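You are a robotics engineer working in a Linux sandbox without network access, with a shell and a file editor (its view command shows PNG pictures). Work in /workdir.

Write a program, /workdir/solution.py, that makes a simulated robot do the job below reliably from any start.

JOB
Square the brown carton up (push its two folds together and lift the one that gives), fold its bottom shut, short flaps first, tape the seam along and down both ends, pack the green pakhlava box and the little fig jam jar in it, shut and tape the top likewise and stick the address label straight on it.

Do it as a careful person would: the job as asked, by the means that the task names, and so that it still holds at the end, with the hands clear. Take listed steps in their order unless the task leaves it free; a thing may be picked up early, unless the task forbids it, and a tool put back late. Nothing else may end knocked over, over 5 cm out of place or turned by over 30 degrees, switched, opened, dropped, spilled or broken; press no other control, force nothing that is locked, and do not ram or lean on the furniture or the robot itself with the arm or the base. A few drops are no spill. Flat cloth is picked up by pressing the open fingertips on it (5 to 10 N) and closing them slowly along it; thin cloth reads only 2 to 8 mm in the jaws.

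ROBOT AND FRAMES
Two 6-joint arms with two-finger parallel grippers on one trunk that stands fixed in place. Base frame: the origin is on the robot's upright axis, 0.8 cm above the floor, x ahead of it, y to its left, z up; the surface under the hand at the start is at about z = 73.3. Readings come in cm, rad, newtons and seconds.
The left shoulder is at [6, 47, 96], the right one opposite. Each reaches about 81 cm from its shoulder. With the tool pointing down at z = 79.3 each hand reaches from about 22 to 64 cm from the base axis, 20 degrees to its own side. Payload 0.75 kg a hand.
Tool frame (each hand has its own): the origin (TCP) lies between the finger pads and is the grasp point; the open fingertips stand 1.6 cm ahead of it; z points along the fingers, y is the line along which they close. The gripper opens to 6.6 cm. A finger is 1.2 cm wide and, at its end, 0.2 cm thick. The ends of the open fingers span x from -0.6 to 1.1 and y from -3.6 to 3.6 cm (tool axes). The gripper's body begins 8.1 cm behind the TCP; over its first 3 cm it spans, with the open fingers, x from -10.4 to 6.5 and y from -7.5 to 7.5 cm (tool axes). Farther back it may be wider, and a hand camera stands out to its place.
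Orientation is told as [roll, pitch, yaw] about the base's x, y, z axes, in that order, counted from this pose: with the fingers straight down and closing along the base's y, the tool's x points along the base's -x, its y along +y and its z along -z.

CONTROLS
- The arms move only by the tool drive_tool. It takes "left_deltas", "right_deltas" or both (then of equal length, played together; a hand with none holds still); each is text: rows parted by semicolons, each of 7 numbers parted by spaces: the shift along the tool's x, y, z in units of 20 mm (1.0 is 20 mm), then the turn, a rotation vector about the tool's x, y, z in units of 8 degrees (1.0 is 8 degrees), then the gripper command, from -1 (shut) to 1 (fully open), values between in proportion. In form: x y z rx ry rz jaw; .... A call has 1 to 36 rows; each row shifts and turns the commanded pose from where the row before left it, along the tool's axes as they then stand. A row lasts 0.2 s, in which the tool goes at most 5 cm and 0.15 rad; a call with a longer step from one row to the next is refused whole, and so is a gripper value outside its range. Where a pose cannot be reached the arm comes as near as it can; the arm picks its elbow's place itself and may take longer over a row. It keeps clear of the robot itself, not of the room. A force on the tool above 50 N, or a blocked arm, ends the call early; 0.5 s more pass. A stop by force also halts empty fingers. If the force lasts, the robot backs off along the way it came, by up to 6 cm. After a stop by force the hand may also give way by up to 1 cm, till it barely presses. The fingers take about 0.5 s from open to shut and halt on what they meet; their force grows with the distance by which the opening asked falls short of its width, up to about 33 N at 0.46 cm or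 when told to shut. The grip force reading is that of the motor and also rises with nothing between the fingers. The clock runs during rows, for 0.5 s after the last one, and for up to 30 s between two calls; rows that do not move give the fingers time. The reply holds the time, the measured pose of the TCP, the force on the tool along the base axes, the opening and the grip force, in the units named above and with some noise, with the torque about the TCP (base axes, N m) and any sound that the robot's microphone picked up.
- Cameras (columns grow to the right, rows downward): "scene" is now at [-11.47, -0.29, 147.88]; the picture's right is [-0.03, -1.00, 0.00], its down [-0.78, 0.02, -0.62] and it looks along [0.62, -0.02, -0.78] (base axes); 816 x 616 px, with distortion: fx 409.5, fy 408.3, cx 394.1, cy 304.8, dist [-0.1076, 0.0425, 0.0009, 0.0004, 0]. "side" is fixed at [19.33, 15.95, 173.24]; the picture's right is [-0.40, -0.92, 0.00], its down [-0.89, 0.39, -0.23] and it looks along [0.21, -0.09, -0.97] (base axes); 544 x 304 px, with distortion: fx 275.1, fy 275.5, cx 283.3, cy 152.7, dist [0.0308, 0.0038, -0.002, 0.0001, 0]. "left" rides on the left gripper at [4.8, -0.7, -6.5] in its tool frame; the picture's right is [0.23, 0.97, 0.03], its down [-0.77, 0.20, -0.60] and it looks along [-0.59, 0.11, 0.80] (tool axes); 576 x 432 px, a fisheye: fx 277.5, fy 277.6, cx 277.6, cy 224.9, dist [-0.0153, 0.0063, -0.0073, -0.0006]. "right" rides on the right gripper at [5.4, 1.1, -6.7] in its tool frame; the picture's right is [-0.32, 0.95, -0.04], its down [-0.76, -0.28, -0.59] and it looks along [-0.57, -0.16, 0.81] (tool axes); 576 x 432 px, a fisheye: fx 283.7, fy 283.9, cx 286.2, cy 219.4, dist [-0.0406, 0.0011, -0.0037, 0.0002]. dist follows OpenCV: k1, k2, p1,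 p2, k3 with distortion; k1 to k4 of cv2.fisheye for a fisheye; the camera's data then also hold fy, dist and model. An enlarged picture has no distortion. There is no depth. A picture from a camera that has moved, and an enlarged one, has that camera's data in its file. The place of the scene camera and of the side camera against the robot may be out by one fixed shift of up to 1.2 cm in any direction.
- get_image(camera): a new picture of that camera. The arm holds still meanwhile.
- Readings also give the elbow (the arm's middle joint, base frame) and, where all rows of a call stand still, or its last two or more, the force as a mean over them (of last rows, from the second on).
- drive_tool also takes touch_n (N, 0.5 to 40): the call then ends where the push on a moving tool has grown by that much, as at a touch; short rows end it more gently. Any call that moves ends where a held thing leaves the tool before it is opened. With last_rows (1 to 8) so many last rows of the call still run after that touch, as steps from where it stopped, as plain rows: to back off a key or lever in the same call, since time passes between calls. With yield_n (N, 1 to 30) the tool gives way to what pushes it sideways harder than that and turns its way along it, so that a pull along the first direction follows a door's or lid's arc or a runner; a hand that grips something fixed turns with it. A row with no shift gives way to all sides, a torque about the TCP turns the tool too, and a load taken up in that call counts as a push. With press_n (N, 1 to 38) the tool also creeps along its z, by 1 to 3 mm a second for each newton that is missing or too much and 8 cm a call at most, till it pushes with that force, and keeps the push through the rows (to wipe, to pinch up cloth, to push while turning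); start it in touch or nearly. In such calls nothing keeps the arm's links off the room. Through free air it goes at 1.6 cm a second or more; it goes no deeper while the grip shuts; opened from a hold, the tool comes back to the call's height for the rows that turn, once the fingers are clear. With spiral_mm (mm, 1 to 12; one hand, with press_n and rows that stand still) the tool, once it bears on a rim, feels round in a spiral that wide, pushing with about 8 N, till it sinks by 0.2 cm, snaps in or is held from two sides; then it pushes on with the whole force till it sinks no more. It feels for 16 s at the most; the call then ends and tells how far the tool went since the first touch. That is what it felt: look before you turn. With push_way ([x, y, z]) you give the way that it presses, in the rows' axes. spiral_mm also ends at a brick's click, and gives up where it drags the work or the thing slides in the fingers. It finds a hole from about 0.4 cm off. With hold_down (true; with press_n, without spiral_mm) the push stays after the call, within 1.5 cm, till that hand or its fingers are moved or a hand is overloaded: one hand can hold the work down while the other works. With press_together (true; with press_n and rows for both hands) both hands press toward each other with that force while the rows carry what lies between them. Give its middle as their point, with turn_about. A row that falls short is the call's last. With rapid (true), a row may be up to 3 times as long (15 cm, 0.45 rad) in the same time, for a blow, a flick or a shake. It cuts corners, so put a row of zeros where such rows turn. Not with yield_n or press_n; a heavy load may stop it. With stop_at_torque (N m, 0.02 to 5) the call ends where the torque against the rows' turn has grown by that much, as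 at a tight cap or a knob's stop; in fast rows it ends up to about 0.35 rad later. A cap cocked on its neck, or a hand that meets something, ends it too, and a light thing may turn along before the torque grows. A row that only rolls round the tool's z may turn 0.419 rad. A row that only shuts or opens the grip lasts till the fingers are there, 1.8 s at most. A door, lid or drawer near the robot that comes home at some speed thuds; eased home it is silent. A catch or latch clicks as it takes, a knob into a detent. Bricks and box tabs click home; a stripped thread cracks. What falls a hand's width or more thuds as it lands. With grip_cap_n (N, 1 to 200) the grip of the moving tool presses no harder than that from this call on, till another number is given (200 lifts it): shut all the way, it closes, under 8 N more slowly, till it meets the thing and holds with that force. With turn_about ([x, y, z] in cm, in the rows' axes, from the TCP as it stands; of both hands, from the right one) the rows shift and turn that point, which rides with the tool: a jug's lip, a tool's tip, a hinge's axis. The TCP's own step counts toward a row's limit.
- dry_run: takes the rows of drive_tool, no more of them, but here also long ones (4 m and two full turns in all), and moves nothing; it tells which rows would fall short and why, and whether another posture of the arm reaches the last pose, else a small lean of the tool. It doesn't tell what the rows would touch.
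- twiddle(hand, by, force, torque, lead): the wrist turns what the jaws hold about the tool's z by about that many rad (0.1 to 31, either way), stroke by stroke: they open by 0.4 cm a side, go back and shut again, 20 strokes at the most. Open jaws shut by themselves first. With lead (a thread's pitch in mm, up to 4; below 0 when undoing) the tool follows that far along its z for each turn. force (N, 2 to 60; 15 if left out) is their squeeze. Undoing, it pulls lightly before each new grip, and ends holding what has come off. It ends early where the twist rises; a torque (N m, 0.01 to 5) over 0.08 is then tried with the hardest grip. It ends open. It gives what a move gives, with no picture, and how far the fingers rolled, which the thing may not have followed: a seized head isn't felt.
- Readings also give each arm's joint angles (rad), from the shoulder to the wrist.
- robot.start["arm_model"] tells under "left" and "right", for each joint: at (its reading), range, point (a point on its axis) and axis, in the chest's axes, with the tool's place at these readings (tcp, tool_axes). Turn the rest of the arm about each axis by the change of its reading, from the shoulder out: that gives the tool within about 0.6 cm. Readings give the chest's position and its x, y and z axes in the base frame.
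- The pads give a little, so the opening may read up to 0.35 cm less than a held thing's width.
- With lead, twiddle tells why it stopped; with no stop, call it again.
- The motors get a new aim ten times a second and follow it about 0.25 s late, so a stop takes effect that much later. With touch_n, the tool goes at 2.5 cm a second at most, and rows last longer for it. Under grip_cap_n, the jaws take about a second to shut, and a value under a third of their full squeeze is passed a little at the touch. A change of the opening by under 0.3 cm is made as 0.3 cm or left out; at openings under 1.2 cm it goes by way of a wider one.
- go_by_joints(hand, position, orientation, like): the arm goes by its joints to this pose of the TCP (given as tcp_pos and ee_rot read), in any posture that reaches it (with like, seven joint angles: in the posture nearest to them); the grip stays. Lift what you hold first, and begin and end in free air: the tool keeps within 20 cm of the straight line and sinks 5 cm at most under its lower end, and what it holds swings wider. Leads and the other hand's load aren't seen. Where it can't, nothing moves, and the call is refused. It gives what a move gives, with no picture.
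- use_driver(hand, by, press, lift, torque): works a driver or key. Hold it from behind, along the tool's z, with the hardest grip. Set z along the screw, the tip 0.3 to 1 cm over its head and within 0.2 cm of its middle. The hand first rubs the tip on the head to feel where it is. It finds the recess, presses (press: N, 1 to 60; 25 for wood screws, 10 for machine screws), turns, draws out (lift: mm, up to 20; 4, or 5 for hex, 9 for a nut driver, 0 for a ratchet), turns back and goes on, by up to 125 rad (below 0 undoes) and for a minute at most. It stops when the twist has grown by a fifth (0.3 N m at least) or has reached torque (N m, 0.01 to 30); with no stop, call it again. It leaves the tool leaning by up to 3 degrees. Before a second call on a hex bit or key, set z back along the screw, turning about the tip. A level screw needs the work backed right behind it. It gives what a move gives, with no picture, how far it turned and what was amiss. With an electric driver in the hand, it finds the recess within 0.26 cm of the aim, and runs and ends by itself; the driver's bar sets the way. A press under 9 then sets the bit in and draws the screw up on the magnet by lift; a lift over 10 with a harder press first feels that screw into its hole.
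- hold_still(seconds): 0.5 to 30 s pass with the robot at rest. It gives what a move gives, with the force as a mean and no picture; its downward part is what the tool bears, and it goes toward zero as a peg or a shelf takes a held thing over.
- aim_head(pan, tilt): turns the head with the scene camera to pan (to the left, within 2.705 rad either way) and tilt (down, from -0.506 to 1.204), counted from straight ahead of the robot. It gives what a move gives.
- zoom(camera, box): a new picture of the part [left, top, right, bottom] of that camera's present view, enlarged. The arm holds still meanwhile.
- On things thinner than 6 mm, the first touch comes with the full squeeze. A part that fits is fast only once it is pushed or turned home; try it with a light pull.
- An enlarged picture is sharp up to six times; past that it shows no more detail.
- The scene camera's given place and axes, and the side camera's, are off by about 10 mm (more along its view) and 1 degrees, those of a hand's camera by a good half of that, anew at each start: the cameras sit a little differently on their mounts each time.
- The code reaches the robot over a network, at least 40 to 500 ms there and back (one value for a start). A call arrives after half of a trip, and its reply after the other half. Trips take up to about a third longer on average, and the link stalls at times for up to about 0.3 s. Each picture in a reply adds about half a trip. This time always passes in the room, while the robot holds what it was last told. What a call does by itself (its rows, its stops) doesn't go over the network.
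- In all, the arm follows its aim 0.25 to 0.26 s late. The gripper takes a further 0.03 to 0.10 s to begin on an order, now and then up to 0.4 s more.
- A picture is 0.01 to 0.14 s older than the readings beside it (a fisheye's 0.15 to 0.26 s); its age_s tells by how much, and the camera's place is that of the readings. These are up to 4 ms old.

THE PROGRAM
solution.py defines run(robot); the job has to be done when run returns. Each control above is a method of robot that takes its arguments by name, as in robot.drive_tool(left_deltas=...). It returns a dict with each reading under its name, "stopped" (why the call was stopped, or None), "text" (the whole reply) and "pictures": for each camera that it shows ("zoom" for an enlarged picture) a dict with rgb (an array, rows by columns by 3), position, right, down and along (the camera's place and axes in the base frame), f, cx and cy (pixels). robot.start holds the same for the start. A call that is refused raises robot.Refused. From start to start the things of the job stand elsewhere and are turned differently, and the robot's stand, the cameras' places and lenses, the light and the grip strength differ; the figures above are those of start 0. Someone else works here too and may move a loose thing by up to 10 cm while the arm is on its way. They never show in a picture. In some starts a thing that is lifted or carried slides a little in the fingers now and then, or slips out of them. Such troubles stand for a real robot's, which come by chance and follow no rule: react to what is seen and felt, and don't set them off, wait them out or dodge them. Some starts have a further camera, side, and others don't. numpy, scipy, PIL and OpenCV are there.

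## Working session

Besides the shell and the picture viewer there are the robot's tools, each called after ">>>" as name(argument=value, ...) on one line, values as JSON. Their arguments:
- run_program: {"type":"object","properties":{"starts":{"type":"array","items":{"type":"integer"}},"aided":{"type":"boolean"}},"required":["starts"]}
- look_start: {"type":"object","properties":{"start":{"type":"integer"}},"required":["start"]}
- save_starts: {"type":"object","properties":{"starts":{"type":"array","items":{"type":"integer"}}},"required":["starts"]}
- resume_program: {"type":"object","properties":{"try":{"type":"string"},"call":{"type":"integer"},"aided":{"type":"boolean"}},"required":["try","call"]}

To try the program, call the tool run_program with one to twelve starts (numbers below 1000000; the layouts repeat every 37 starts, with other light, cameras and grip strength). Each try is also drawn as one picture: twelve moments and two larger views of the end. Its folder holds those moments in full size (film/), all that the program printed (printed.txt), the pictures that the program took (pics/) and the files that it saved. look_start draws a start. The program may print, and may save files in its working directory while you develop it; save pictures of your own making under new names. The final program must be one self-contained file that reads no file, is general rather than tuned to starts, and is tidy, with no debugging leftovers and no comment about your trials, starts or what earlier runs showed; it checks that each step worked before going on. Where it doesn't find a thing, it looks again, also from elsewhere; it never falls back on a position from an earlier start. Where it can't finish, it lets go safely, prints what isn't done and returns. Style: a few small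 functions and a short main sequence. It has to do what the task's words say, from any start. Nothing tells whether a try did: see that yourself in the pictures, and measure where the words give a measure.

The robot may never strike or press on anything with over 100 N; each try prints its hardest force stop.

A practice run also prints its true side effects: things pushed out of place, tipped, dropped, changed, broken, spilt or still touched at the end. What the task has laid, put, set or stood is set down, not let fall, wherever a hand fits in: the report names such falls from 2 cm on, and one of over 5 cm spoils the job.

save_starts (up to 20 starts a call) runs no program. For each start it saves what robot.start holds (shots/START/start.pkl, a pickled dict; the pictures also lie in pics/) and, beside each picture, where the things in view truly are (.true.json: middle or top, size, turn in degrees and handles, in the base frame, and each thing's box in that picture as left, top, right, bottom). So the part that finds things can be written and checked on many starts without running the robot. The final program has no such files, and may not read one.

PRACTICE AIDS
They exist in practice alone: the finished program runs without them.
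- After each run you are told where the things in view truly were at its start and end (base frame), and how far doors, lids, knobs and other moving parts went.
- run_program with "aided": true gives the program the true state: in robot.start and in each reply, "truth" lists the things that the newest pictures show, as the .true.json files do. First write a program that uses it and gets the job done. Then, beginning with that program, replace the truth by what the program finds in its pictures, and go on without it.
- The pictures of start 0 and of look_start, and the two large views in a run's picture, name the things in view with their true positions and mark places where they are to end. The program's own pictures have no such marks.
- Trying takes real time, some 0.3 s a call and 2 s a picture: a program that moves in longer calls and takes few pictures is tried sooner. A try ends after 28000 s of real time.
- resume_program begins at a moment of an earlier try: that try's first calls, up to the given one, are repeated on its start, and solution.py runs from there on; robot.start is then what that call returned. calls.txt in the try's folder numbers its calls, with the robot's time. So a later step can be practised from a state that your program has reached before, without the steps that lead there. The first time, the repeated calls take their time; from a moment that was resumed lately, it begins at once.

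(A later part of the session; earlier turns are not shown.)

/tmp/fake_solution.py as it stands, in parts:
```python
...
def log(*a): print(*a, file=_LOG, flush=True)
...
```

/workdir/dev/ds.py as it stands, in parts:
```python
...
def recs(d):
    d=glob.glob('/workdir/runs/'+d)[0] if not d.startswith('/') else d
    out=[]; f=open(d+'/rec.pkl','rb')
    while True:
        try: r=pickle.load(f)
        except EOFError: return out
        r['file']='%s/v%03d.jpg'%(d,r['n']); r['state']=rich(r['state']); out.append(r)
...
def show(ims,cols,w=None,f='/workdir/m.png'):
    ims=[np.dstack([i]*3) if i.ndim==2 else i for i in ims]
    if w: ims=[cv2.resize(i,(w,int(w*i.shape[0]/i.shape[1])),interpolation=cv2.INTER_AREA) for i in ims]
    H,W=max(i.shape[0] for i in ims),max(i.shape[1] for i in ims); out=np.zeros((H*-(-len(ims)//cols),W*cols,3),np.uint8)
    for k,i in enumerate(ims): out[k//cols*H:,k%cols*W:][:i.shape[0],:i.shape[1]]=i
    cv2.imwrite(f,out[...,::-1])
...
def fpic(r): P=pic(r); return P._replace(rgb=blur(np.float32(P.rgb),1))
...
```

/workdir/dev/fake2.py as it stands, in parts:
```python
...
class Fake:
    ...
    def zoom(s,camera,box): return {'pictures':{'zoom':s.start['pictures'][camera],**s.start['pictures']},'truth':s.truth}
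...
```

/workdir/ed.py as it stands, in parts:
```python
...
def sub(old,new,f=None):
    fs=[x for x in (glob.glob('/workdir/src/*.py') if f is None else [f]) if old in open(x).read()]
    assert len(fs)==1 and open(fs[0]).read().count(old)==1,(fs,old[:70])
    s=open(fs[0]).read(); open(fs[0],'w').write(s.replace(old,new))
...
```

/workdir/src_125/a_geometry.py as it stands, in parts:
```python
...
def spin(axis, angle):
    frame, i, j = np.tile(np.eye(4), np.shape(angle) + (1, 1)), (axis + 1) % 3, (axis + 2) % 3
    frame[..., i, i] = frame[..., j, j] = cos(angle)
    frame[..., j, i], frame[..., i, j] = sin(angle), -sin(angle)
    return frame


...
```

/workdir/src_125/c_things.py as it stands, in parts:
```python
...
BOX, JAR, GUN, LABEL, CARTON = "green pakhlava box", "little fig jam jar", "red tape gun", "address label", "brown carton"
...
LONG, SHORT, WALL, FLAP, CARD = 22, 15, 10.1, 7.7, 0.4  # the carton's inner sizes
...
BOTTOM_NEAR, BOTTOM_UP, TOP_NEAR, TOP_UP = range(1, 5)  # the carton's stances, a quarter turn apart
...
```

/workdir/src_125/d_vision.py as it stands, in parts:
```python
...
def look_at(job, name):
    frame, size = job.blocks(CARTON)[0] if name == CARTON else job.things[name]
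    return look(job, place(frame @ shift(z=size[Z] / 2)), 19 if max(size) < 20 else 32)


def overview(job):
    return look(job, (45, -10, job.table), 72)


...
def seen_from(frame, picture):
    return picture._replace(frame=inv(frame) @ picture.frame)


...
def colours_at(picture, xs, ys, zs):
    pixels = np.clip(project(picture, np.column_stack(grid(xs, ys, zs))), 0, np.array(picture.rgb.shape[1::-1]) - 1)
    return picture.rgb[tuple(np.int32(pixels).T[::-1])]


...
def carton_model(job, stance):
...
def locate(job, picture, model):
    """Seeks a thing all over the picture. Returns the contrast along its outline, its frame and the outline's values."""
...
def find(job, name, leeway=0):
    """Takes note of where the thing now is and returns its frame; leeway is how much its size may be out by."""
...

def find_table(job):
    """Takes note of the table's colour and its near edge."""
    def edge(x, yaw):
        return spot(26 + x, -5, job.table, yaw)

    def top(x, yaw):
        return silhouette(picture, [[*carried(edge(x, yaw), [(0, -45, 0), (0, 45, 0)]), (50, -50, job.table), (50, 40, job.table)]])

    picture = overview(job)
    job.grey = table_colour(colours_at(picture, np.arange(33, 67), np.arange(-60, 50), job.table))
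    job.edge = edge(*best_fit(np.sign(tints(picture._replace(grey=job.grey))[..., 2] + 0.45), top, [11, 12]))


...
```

View /workdir/m.png

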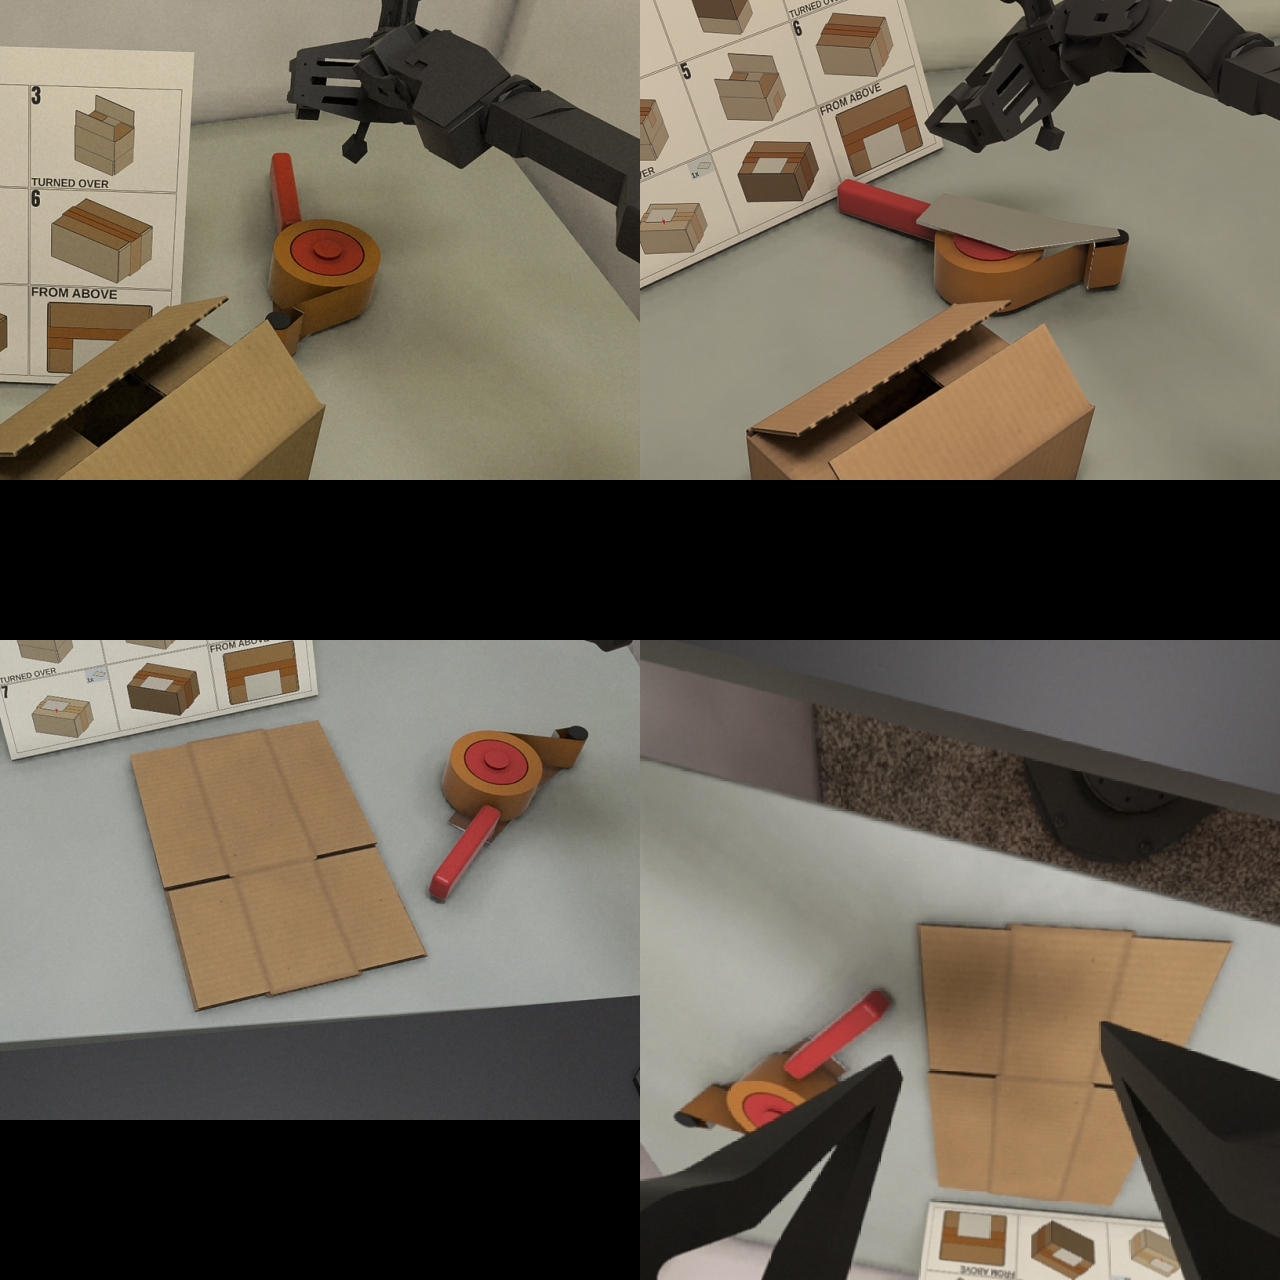

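```bash
cd /workdir && cat > /tmp/v.py <<'E'
import sys; sys.path.insert(0,'dev')
from ds import *
import glob
def zooms(d):
    calls=[int(l.split()[0]) for l in open(f'runs/{d}/calls.txt') if l.strip().endswith('zoom')]
    return dict(zip(calls,sorted(glob.glob(f'runs/{d}/pics/*zoom.png'))))
a,b=zooms('126_start26'),zooms('126_start33')
fs=[a[180],a[186],a[187],b[340],b[347],b[348]]
print(fs)
ims=[cv2.imread(f)[...,::-1] for f in fs]
show(ims,3,420)
E
python3 /tmp/v.py; cat dev/fake2.py; cat dev/x124.py; ls shots
```

```text
['runs/126_start26/pics/218_zoom.png', 'runs/126_start26/pics/224_zoom.png', 'runs/126_start26/pics/225_zoom.png', 'runs/126_start33/pics/391_zoom.png', 'runs/126_start33/pics/398_zoom.png', 'runs/126_start33/pics/399_zoom.png']
"""python3 dev/fake2.py START...: kinematic stand-in for /tmp/fake_solution.py"""
import sys,os,pickle,json,runpy,time,numpy as np
from scipy.spatial.transform import Rotation as Rot
GUNS=json.load(open('/workdir/dev/guns.json'))
class Fake:
    class Refused(Exception): pass
    def __init__(s,n,M):
        seed=int(n); n=seed%20
        s.M=M; s.start=pickle.load(open(f'/workdir/shots/{n}/start.pkl','rb')); T={}
        for c in('left','right','side','scene'): T.update({x['name']:x for x in json.load(open(f'/workdir/shots/{n}/pics/000_{c}.true.json'))['things']})
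        g=GUNS[str(n)]; T['red tape gun']=dict(name='red tape gun',centre=g[:2]+[77],yaw=g[2],tilt=0,size=[30.7,12.5,5.8])
        if seed>=100:
            g=np.random.default_rng(seed); names=['green pakhlava box','little fig jam jar','address label','brown carton','red tape gun']
            mean=np.mean([T[k]['centre'][:2] for k in names],0); d=np.array([44,5])+g.uniform(-1,1,2)*(6,8)-mean
            for k in names: T[k]['centre']=[*(T[k]['centre'][:2]+d+g.uniform(-1,1,2)),T[k]['centre'][2]]
            T['brown carton']['yaw']=g.uniform(-110,-55); T['red tape gun']['yaw']=g.uniform(-45,88); T['address label']['yaw']=g.uniform(-120,-55); T['green pakhlava box']['yaw']+=g.uniform(-15,15)
            print(seed,*['%.0f,%.0f/%.0f'%(*T[k]['centre'][:2],T[k]['yaw']) for k in names],end=' # ')
        s.truth=list(T.values()); s.r={**s.start,'text':'heard: rip'}; s.A={h:M['Arm'](h,s.start) for h in('left','right')}
    def put(s,h):
        M=s.M;a=s.A[h]
        s.r.update({h+'_tcp_pos':list(a.sent[:3,3]),h+'_ee_rot':list(Rot.from_matrix((a.sent@M['spin'](1,180))[:3,:3]).as_euler('xyz')),h+'_joint angles':list(np.insert(np.radians(a.joints)*M['JOINT_SIGNS'][h],2,0))})
    def drive_tool(s,left_deltas=None,right_deltas=None,grip_cap_n=None):
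        M=s.M
        for h,d in(('left',left_deltas),('right',right_deltas)):
            if not d: continue
            b=s.arms[h]; a=s.A[h]; a.sent=b.pose@M['shift'](z=-1.6); a.joints=b.joints; s.put(h); rows=d.split(';')
            if max(np.linalg.norm(np.array(r.split(),float)[3:6])*8 for r in rows[-1:])>8.45: M['log']('CLIPPED ROW')
            s.r[h+'_gripper_width']=max(b.jaw,{6:5.5,20:4.5}.get(grip_cap_n,2.2 if h=='right' or b.load.mass else 0))
        s.r['clock']+=.2*len(rows)+.8
        return dict(s.r)
    def hold_still(s,seconds): s.r['clock']+=seconds; return dict(s.r)
    def get_image(s,camera): return s.zoom(camera,0)
    def zoom(s,camera,box): return {'pictures':{'zoom':s.start['pictures'][camera],**s.start['pictures']},'truth':s.truth}
    def __getattr__(s,n): return lambda **k:dict(s.r)
for n in sys.argv[1:]:
    d=f'/tmp/fake/{n}'; os.makedirs(d,exist_ok=True); os.chdir(d); M={}; exec(compile(open('/tmp/fake_solution.py').read(),'sol','exec'),M)
    f=Fake(n,M); J=M['Job']; init=J.__init__; worst={}
    def hook(job,robot):
        init(job,robot); f.arms=job.arms; play=job.arms.play
        def spy(tracks,**k):
            for h,t in tracks.items():
                q=np.array([x[0] for x in t]); B=job.arms[h].balls(q,t[-1][1])
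                for nm,bl in [(x[:5],job.blocks(x)) for x in job.things]+[('body',[M['PLATFORM'],*M['BODY']]),('limit',job.limits)]:
                    c=M['clearance'](B,bl).min() if bl and bl[0].size is not None else 9
                    st=M['_N'][2]
                    if c<.3 and (nm,st) not in(('green','box'),('littl','jar'),('littl','aside'),('addre','label'),('red t','btape'),('red t','room'),('red t','ttape')): worst[st,h[0],nm]=min(round(c,1),worst.get((st,h[0],nm),9))
                m=np.minimum(q-M['LOWEST'],M['HIGHEST']-q).min(0)
                if m.min()<.5: worst[M['_N'][2],h[0],'q%d'%m.argmin()]=0
            L=max(map(len,tracks.values())); S=[a.balls(np.array([x[0] for x in M['padded'](tracks.get(h,[(a.joints,)]),L)]),a.jaw) for h,a in job.arms.items()]
            g=M['gap_between'](*S).min()
            if g<1: worst[M['_N'][2],'both','gap']=min(round(g,1),worst.get((M['_N'][2],'both','gap'),9))
            play(tracks,**k)
        job.arms.play=spy
    J.__init__=hook; t=time.time(); M['run'](f)
    print(n,'cpu %.0f'%(time.time()-t),' | '.join(l.strip()[:260] for l in open('log.txt') if l.startswith(('FAILED','DONE','  work','CLIP'))),' '.join('%s.%s.%s=%g'%(*k,v) for k,v in worst.items()))

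_mv = Arms.move
def move(self, hand, poses, *a, **k):
    import sys
    if sys._getframe(1).f_code.co_name != 'turn_gun_over': return _mv(self, hand, poses, *a, **k)
    for p in poses:
        _mv(self, hand, p, *a, **k); look(JOB, place(self[RIGHT].at) - (0, 0, 8), 30); record(JOB, 'peek'); t = JOB.robot.truth.get(GUN); log('     gun', t and (t['centre'], t['yaw'], t.get('tilt')))
Arms.move = move
def probe(job):
    right_gun(job); lay_gun(job, job.gun_places[0])
STEPS[NAMES.index('btape')] = ('', probe)
0
1
10
11
12
13
14
15
16
17
18
19
2
3
4
5
6
7
8
9
```

View /workdir/m.png

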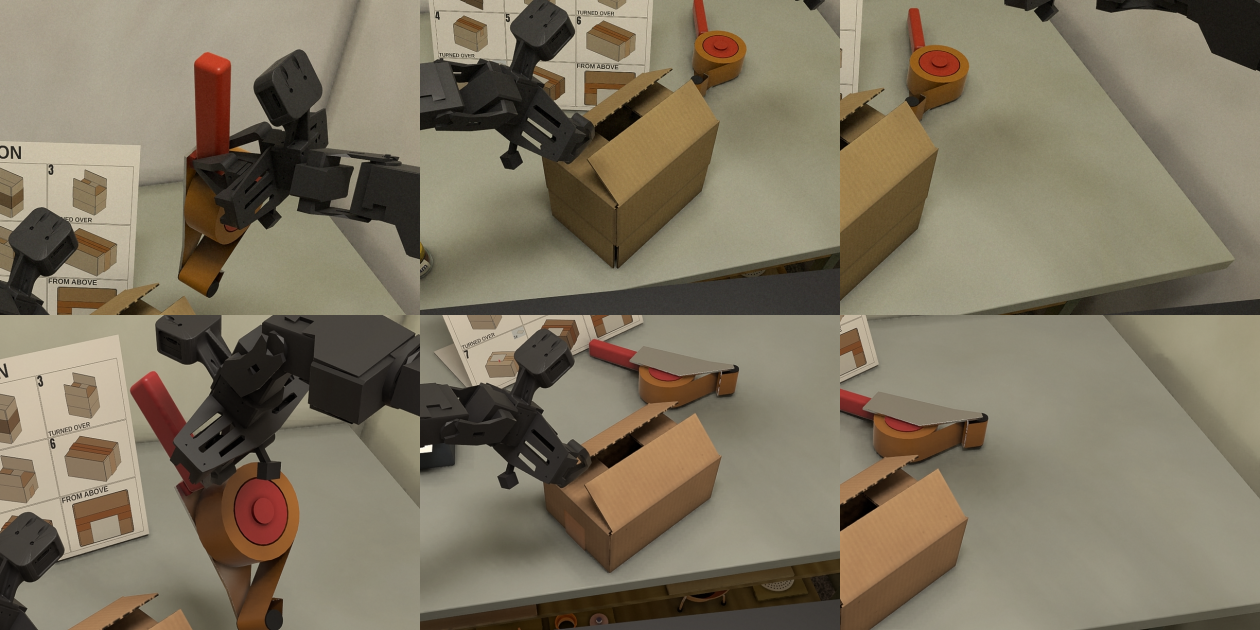

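>>> save_starts(starts=[26,27,28,29,30,31,32,33,34,35,68,105,142,179,216])

```text
shots/26: start.pkl, pics/000_scene.true.json, pics/000_right.true.json, pics/000_left.true.json, pics/000_side.true.json
shots/27: start.pkl, pics/000_scene.true.json, pics/000_right.true.json, pics/000_left.true.json, pics/000_side.true.json
shots/28: start.pkl, pics/000_scene.true.json, pics/000_right.true.json, pics/000_left.true.json, pics/000_side.true.json
shots/29: start.pkl, pics/000_scene.true.json, pics/000_right.true.json, pics/000_left.true.json, pics/000_side.true.json
shots/30: start.pkl, pics/000_scene.true.json, pics/000_right.true.json, pics/000_left.true.json, pics/000_side.true.json
shots/31: start.pkl, pics/000_scene.true.json, pics/000_right.true.json, pics/000_left.true.json, pics/000_side.true.json
shots/32: start.pkl, pics/000_scene.true.json, pics/000_right.true.json, pics/000_left.true.json, pics/000_side.true.json
shots/33: start.pkl, pics/000_scene.true.json, pics/000_right.true.json, pics/000_left.true.json, pics/000_side.true.json
shots/34: start.pkl, pics/000_scene.true.json, pics/000_right.true.json, pics/000_left.true.json, pics/000_side.true.json
shots/35: start.pkl, pics/000_scene.true.json, pics/000_right.true.json, pics/000_left.true.json, pics/000_side.true.json
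shots/68: start.pkl, pics/000_scene.true.json, pics/000_right.true.json, pics/000_left.true.json, pics/000_side.true.json
shots/105: start.pkl, pics/000_scene.true.json, pics/000_right.true.json, pics/000_left.true.json, pics/000_side.true.json
shots/142: start.pkl, pics/000_scene.true.json, pics/000_right.true.json, pics/000_left.true.json, pics/000_side.true.json
shots/179: start.pkl, pics/000_scene.true.json, pics/000_right.true.json, pics/000_left.true.json, pics/000_side.true.json
shots/216: start.pkl, pics/000_scene.true.json, pics/000_right.true.json, pics/000_left.true.json, pics/000_side.true.json
```

```bash
cd /workdir && cat > /tmp/v.py <<'E'
import json,glob
for n in (31,68,105,142,179,216):
    T={}
    for f in sorted(glob.glob(f'shots/{n}/pics/*.true.json')): T.update({x['name']:x for x in json.load(open(f))['things']})
    print(n,*['%s %.0f,%.0f/%.0f'%(k.split()[-1],*T[k]['centre'][:2],T[k]['yaw']) for k in ('brown carton','red tape gun','green pakhlava box','little fig jam jar','address label','carton leaflet') if k in T])
for n in list(range(20))+list(range(26,36)):
    T={}
    for f in sorted(glob.glob(f'shots/{n}/pics/*.true.json')): T.update({x['name']:x for x in json.load(open(f))['things']})
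    print(n,*['%s %.0f,%.0f/%.0f'%(k.split()[-1],*T[k]['centre'][:2],T[k]['yaw']) for k in ('brown carton','red tape gun','carton leaflet') if k in T],end=' | ')
print(); print(T['carton leaflet']); print(T['brown carton'])
E
python3 /tmp/v.py; cat dev/guns.json; grep -h -A12 "rooms draw_nearer" runs/12[235]*/log.txt | grep -E "draw_nearer|SEE" | grep -B3 -A1 "\. .*draw_nearer" | cut -c1-150 | head -30
```

```text
31 carton 37,-12/9 box 33,39/26 jar 38,27/-84 label 53,36/-94
68 carton 37,-12/9 gun 48,-37/-42 box 33,39/26 jar 38,27/-84 label 53,36/-94
105 carton 37,-12/9 gun 48,-37/-42 box 33,39/26 jar 38,27/-84 label 53,36/-94
142 carton 37,-12/9 gun 48,-37/-42 box 33,39/26 jar 38,27/-84 label 53,36/-94
179 carton 37,-12/9 gun 48,-37/-42 box 33,39/26 jar 38,27/-84 label 53,36/-94
216 carton 37,-12/9 gun 48,-37/-42 box 33,39/26 jar 38,27/-84 label 53,36/-94
0 carton 44,-7/-80 gun 48,-42/11 | 1 carton 43,-11/-57 | 2 carton 42,-3/-74 | 3 carton 39,-12/-72 | 4 carton 44,-5/-77 | 5 carton 36,-4/-66 | 6 carton 49,-6/-79 | 7 carton 40,-3/-82 | 8 carton 40,-4/-88 | 9 carton 43,-6/-105 | 10 carton 40,-3/-69 | 11 carton 46,-9/-101 | 12 carton 42,1/-101 | 13 carton 47,-12/-80 | 14 carton 40,-10/-86 leaflet 76,0/-85 | 15 carton 45,-9/-78 gun 53,-44/47 | 16 carton 37,-18/-86 gun 40,-54/61 leaflet 72,-21/-96 | 17 carton 39,-4/-88 | 18 carton 42,-7/-93 | 19 carton 36,-2/-77 | 26 carton 39,-4/-65 gun 49,-36/-42 leaflet 72,3/-99 | 27 carton 47,-10/-118 | 28 carton 38,-10/-89 | 29 carton 38,-11/-113 gun 40,-50/19 | 30 carton 48,-11/-109 | 31 carton 37,-12/9 | 32 carton 49,-16/-90 | 33 carton 43,-4/-80 | 34 carton 36,-8/-97 | 35 carton 42,-2/-102 gun 53,-42/60 leaflet 75,1/-86 | 
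{'name': 'carton leaflet', 'centre': [75.4, 0.9, 87.4], 'size': [42.0, 19.3, 26.5], 'yaw': -86.0, 'tilt': 0, 'foot_top_z': [74.1, 100.6], 'box': [151, -5, 278, 118]}
{'name': 'brown carton', 'centre': [41.9, -2.3, 74.3], 'size': [22.0, 10.1, 0.4], 'yaw': -102.0, 'tilt': 0, 'foot_top_z': [74.1, 74.5]}
  rooms draw_nearer 210 4.8,4.2,7.0,6.0,7.9,4.1,3.6,3.0,2.5,8.0
  69 SEE carton s q1.62 48.2,-20.4,75.1/-81 d -0.0,0.1,0.0/0 v 1 err -0.2,-0.5/-0.9 
  71 SEE carton s q1.63 48.2,-20.4,75.1/-81 d 0.0,-0.0,0.0/0 v 2 err -0.2,-0.6/-0.9 
  . 72 draw_nearer:1112 r e=-0.3,-0.1,-0.1 r1 F=-0,0,-6 w5.0
  73 SEE carton s q1.25 41.6,-20.6,75.1/-76 d -1.0,-0.3,0.0/-7 v 2 err -0.7,-0.4/-1.0 
--
  rooms draw_nearer 210 4.6,5.6,7.0,3.7,4.2,5.6,5.2,3.3,2.5,7.5
  72 SEE carton s q1.48 45.4,-22.6,74.0/-106 d 0.0,0.0,0.0/0 v 1 err 0.1,0.2/0.0 
  74 SEE carton s q1.51 45.4,-22.6,74.0/-106 d 0.0,-0.0,0.0/-0 v 0 err 0.1,0.2/-0.1 
  . 75 draw_nearer:1112 r e=-0.1,-0.0,-0.1 r0 F=2,0,-6 w5.1
  76 SEE carton s q1.15 39.0,-19.9,74.0/-101 d -1.0,-0.7,0.0/-7 v 2 err -0.3,0.2/0.4 
--
  rooms draw_nearer 210 4.9,4.1,7.0,6.1,8.0,3.3,3.5,3.1,2.5,8.1
  69 SEE carton s q1.77 48.3,-20.4,75.0/-81 d 0.0,0.0,0.0/0 v 2 err -0.1,-0.6/-0.9 
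  71 SEE carton s q1.73 48.3,-20.4,75.0/-81 d 0.0,0.0,0.0/-0 v 1 err -0.1,-0.6/-1.0 
  . 72 draw_nearer:1124 r e=-0.1,-0.2,0.1 r0 F=0,0,-7 w5.0
  73 SEE carton s q1.29 41.6,-20.5,75.0/-76 d -1.1,-0.4,0.0/-7 v 1 err -0.4,-0.5/-1.4 
--
  rooms draw_nearer 210 4.6,5.7,7.0,3.7,4.2,5.5,5.3,3.3,2.5,7.5
  72 SEE carton s q1.44 45.3,-22.6,74.0/-106 d -0.0,-0.0,0.0/-0 v 2 err 0.0,0.2/-0.3 
  74 SEE carton s q1.47 45.4,-22.7,74.0/-106 d 0.0,0.1,0.0/0 v 1 err 0.1,0.2/-0.2 
  . 75 draw_nearer:1124 r e=-0.1,-0.0,-0.1 r0 F=0,0,-5 w5.1
  76 SEE carton s q1.12 39.1,-20.1,74.0/-100 d -0.8,-0.6,0.0/-6 v 1 err -0.2,0.1/0.6 
--
  rooms draw_nearer 210 4.8,4.2,7.0,6.1,7.9,4.8,3.7,2.9,2.5,7.3
  70 SEE carton s q1.62 48.1,-20.4,75.1/-81 d 0.0,0.1,0.0/-0 v 1 err -0.3,-0.5/-1.1 
  72 SEE carton s q1.61 48.2,-20.4,75.1/-81 d -0.0,0.0,0.0/-0 v 2 err -0.2,-0.5/-1.1 
  . 73 draw_nearer:1151 r e=-0.1,-0.1,-0.0 r0 F=0,0,-6 w5.0
  74 SEE carton s q1.23 41.3,-20.6,75.1/-76 d -1.0,-0.5,0.0/-7 v 1 err -0.6,-0.4/-0.8 
--
```

```bash
cd /workdir && cp -r src src_126
cat ed.py; cat > /tmp/e.py <<'E'
from ed import *
sub('''def find_table(job):''','''def find_flat_carton(job):
    """Seeks it at any turn. The slit between its upper flaps lies nearer to the fold that stays down."""
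    def slit_depth(frame):
        xs, ys = (SHORT - LONG) / 2 + np.arange(-2, 2, 0.1), WALL / 2 + np.arange(1, FLAP - 1, 0.5)
        shades = np.array([[np.log(colours_at(seen_from(frame, picture), x, side * ys, 1.3) + 4).mean() for side in (-1, 1)] for x in xs])
        return np.sum(np.median(shades, 0) - shades.min(0))

    picture, model = overview(job), carton_model(job, BOTTOM_NEAR)
    job.carton = max((locate(job, picture, model._replace(frame=spin(Z, yaw))) for yaw in (-90, 0)), key=lambda fit: fit[0])[1]
    find(job, CARTON)
    picture = look_at(job, CARTON)
    job.carton = max(job.carton @ spin(Z, [0, 180]), key=slit_depth)


def find_table(job):''')
E
PYTHONPATH=. python3 /tmp/e.py
cat > dev/e31.py <<'E'
import sys; sys.path.insert(0,'dev')
from ds import *
def slit_depth(frame,picture):
    xs, ys = (SHORT - LONG) / 2 + np.arange(-2, 2, 0.1), WALL / 2 + np.arange(1, FLAP - 1, 0.5)
    shades = np.array([[np.log(colours_at(seen_from(frame, picture), x, side * ys, 1.3) + 4).mean() for side in (-1, 1)] for x in xs])
    return np.sum(np.median(shades, 0) - shades.min(0))
out=[]
for d in sorted(glob.glob('/workdir/runs/1[012]*_start*')):
    if not os.path.exists(d+'/rec.pkl'): continue
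    R=[r for r in recs(d) if r['kind']==CARTON and r['step']=='survey' and r['result'][0]>.7]
    if not R or not os.path.exists(R[0]['file']): continue
    r=R[0]; P=fpic(r); f=r['result'][1]
    out.append((slit_depth(f,P),slit_depth(f@spin(Z,180),P),d.split('/')[-1]))
out.sort(key=lambda o:o[0]/o[1]); print(len(out))
for o in out[:8]+out[-2:]: print('%.2f %.2f %s'%o)
E
python3 dev/e31.py; cat runs/126_start31/pics/219_zoom.json | head -c 600; df -h . | tail -1
```

```text
"""helper: from ed import sub; sub(file, old, new)"""
import glob
def sub(old,new,f=None):
    fs=[x for x in (glob.glob('/workdir/src/*.py') if f is None else [f]) if old in open(x).read()]
    assert len(fs)==1 and open(fs[0]).read().count(old)==1,(fs,old[:70])
    s=open(fs[0]).read(); open(fs[0],'w').write(s.replace(old,new))
def fun(name,new):
    """replace a top-level function"""
    import re
    for f in sorted(glob.glob('/workdir/src/[a-y]_*.py')):
        s=open(f).read(); m=re.search(r'^def %s\(.*?(?=^\S|\Z)'%name,s,re.S|re.M)
        if m: open(f,'w').write(s[:m.start()]+(new.strip('\n')+'\n\n\n' if new.strip() else '')+s[m.end():]); return
    raise KeyError(name)
78
0.97 0.03 125_start83
0.98 0.03 108_start83
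0.97 0.03 125_start85
1.03 0.03 112_start21
0.95 0.03 108_start85
1.08 0.03 123_start156
0.98 0.03 118_start85
1.03 0.03 118_start21
2.60 0.03 105_start38
2.59 0.02 118_start112
{"position": [-11.5, -0.91, 147.89], "right": [-0.0979, -0.9952, 0.0], "down": [-0.7791, 0.0766, -0.6222], "along": [0.6192, -0.0609, -0.7828], "f": 1008.4, "cx": 296.0, "cy": 259.4, "age_s": 0.083}/dev/vda        252G   19G   63G  23% /Traceback (most recent call last):
  File "/tmp/e.py", line 2, in <module>
    sub('''def find_table(job):''','''def find_flat_carton(job):
    ~~~^^^^^^^^^^^^^^^^^^^^^^^^^^^^^^^^^^^^^^^^^^^^^^^^^^^^^^^^^
        """Seeks it at any turn. The slit between its upper flaps lies nearer to the fold that stays down."""
        ^^^^^^^^^^^^^^^^^^^^^^^^^^^^^^^^^^^^^^^^^^^^^^^^^^^^^^^^^^^^^^^^^^^^^^^^^^^^^^^^^^^^^^^^^^^^^^^^^^^^^
    ...<11 lines>...
    
    
    def find_table(job):''')
    ^^^^^^^^^^^^^^^^^^^^^^^^
  File "/workdir/ed.py", line 5, in sub
    assert len(fs)==1 and open(fs[0]).read().count(old)==1,(fs,old[:70])
           ^^^^^^^^^^^^^^^^^^^^^^^^^^^^^^^^^^^^^^^^^^^^^^^
AssertionError: (['/workdir/src/d_vision.py', '/workdir/src/z_dev.py'], 'def find_table(job):')
```

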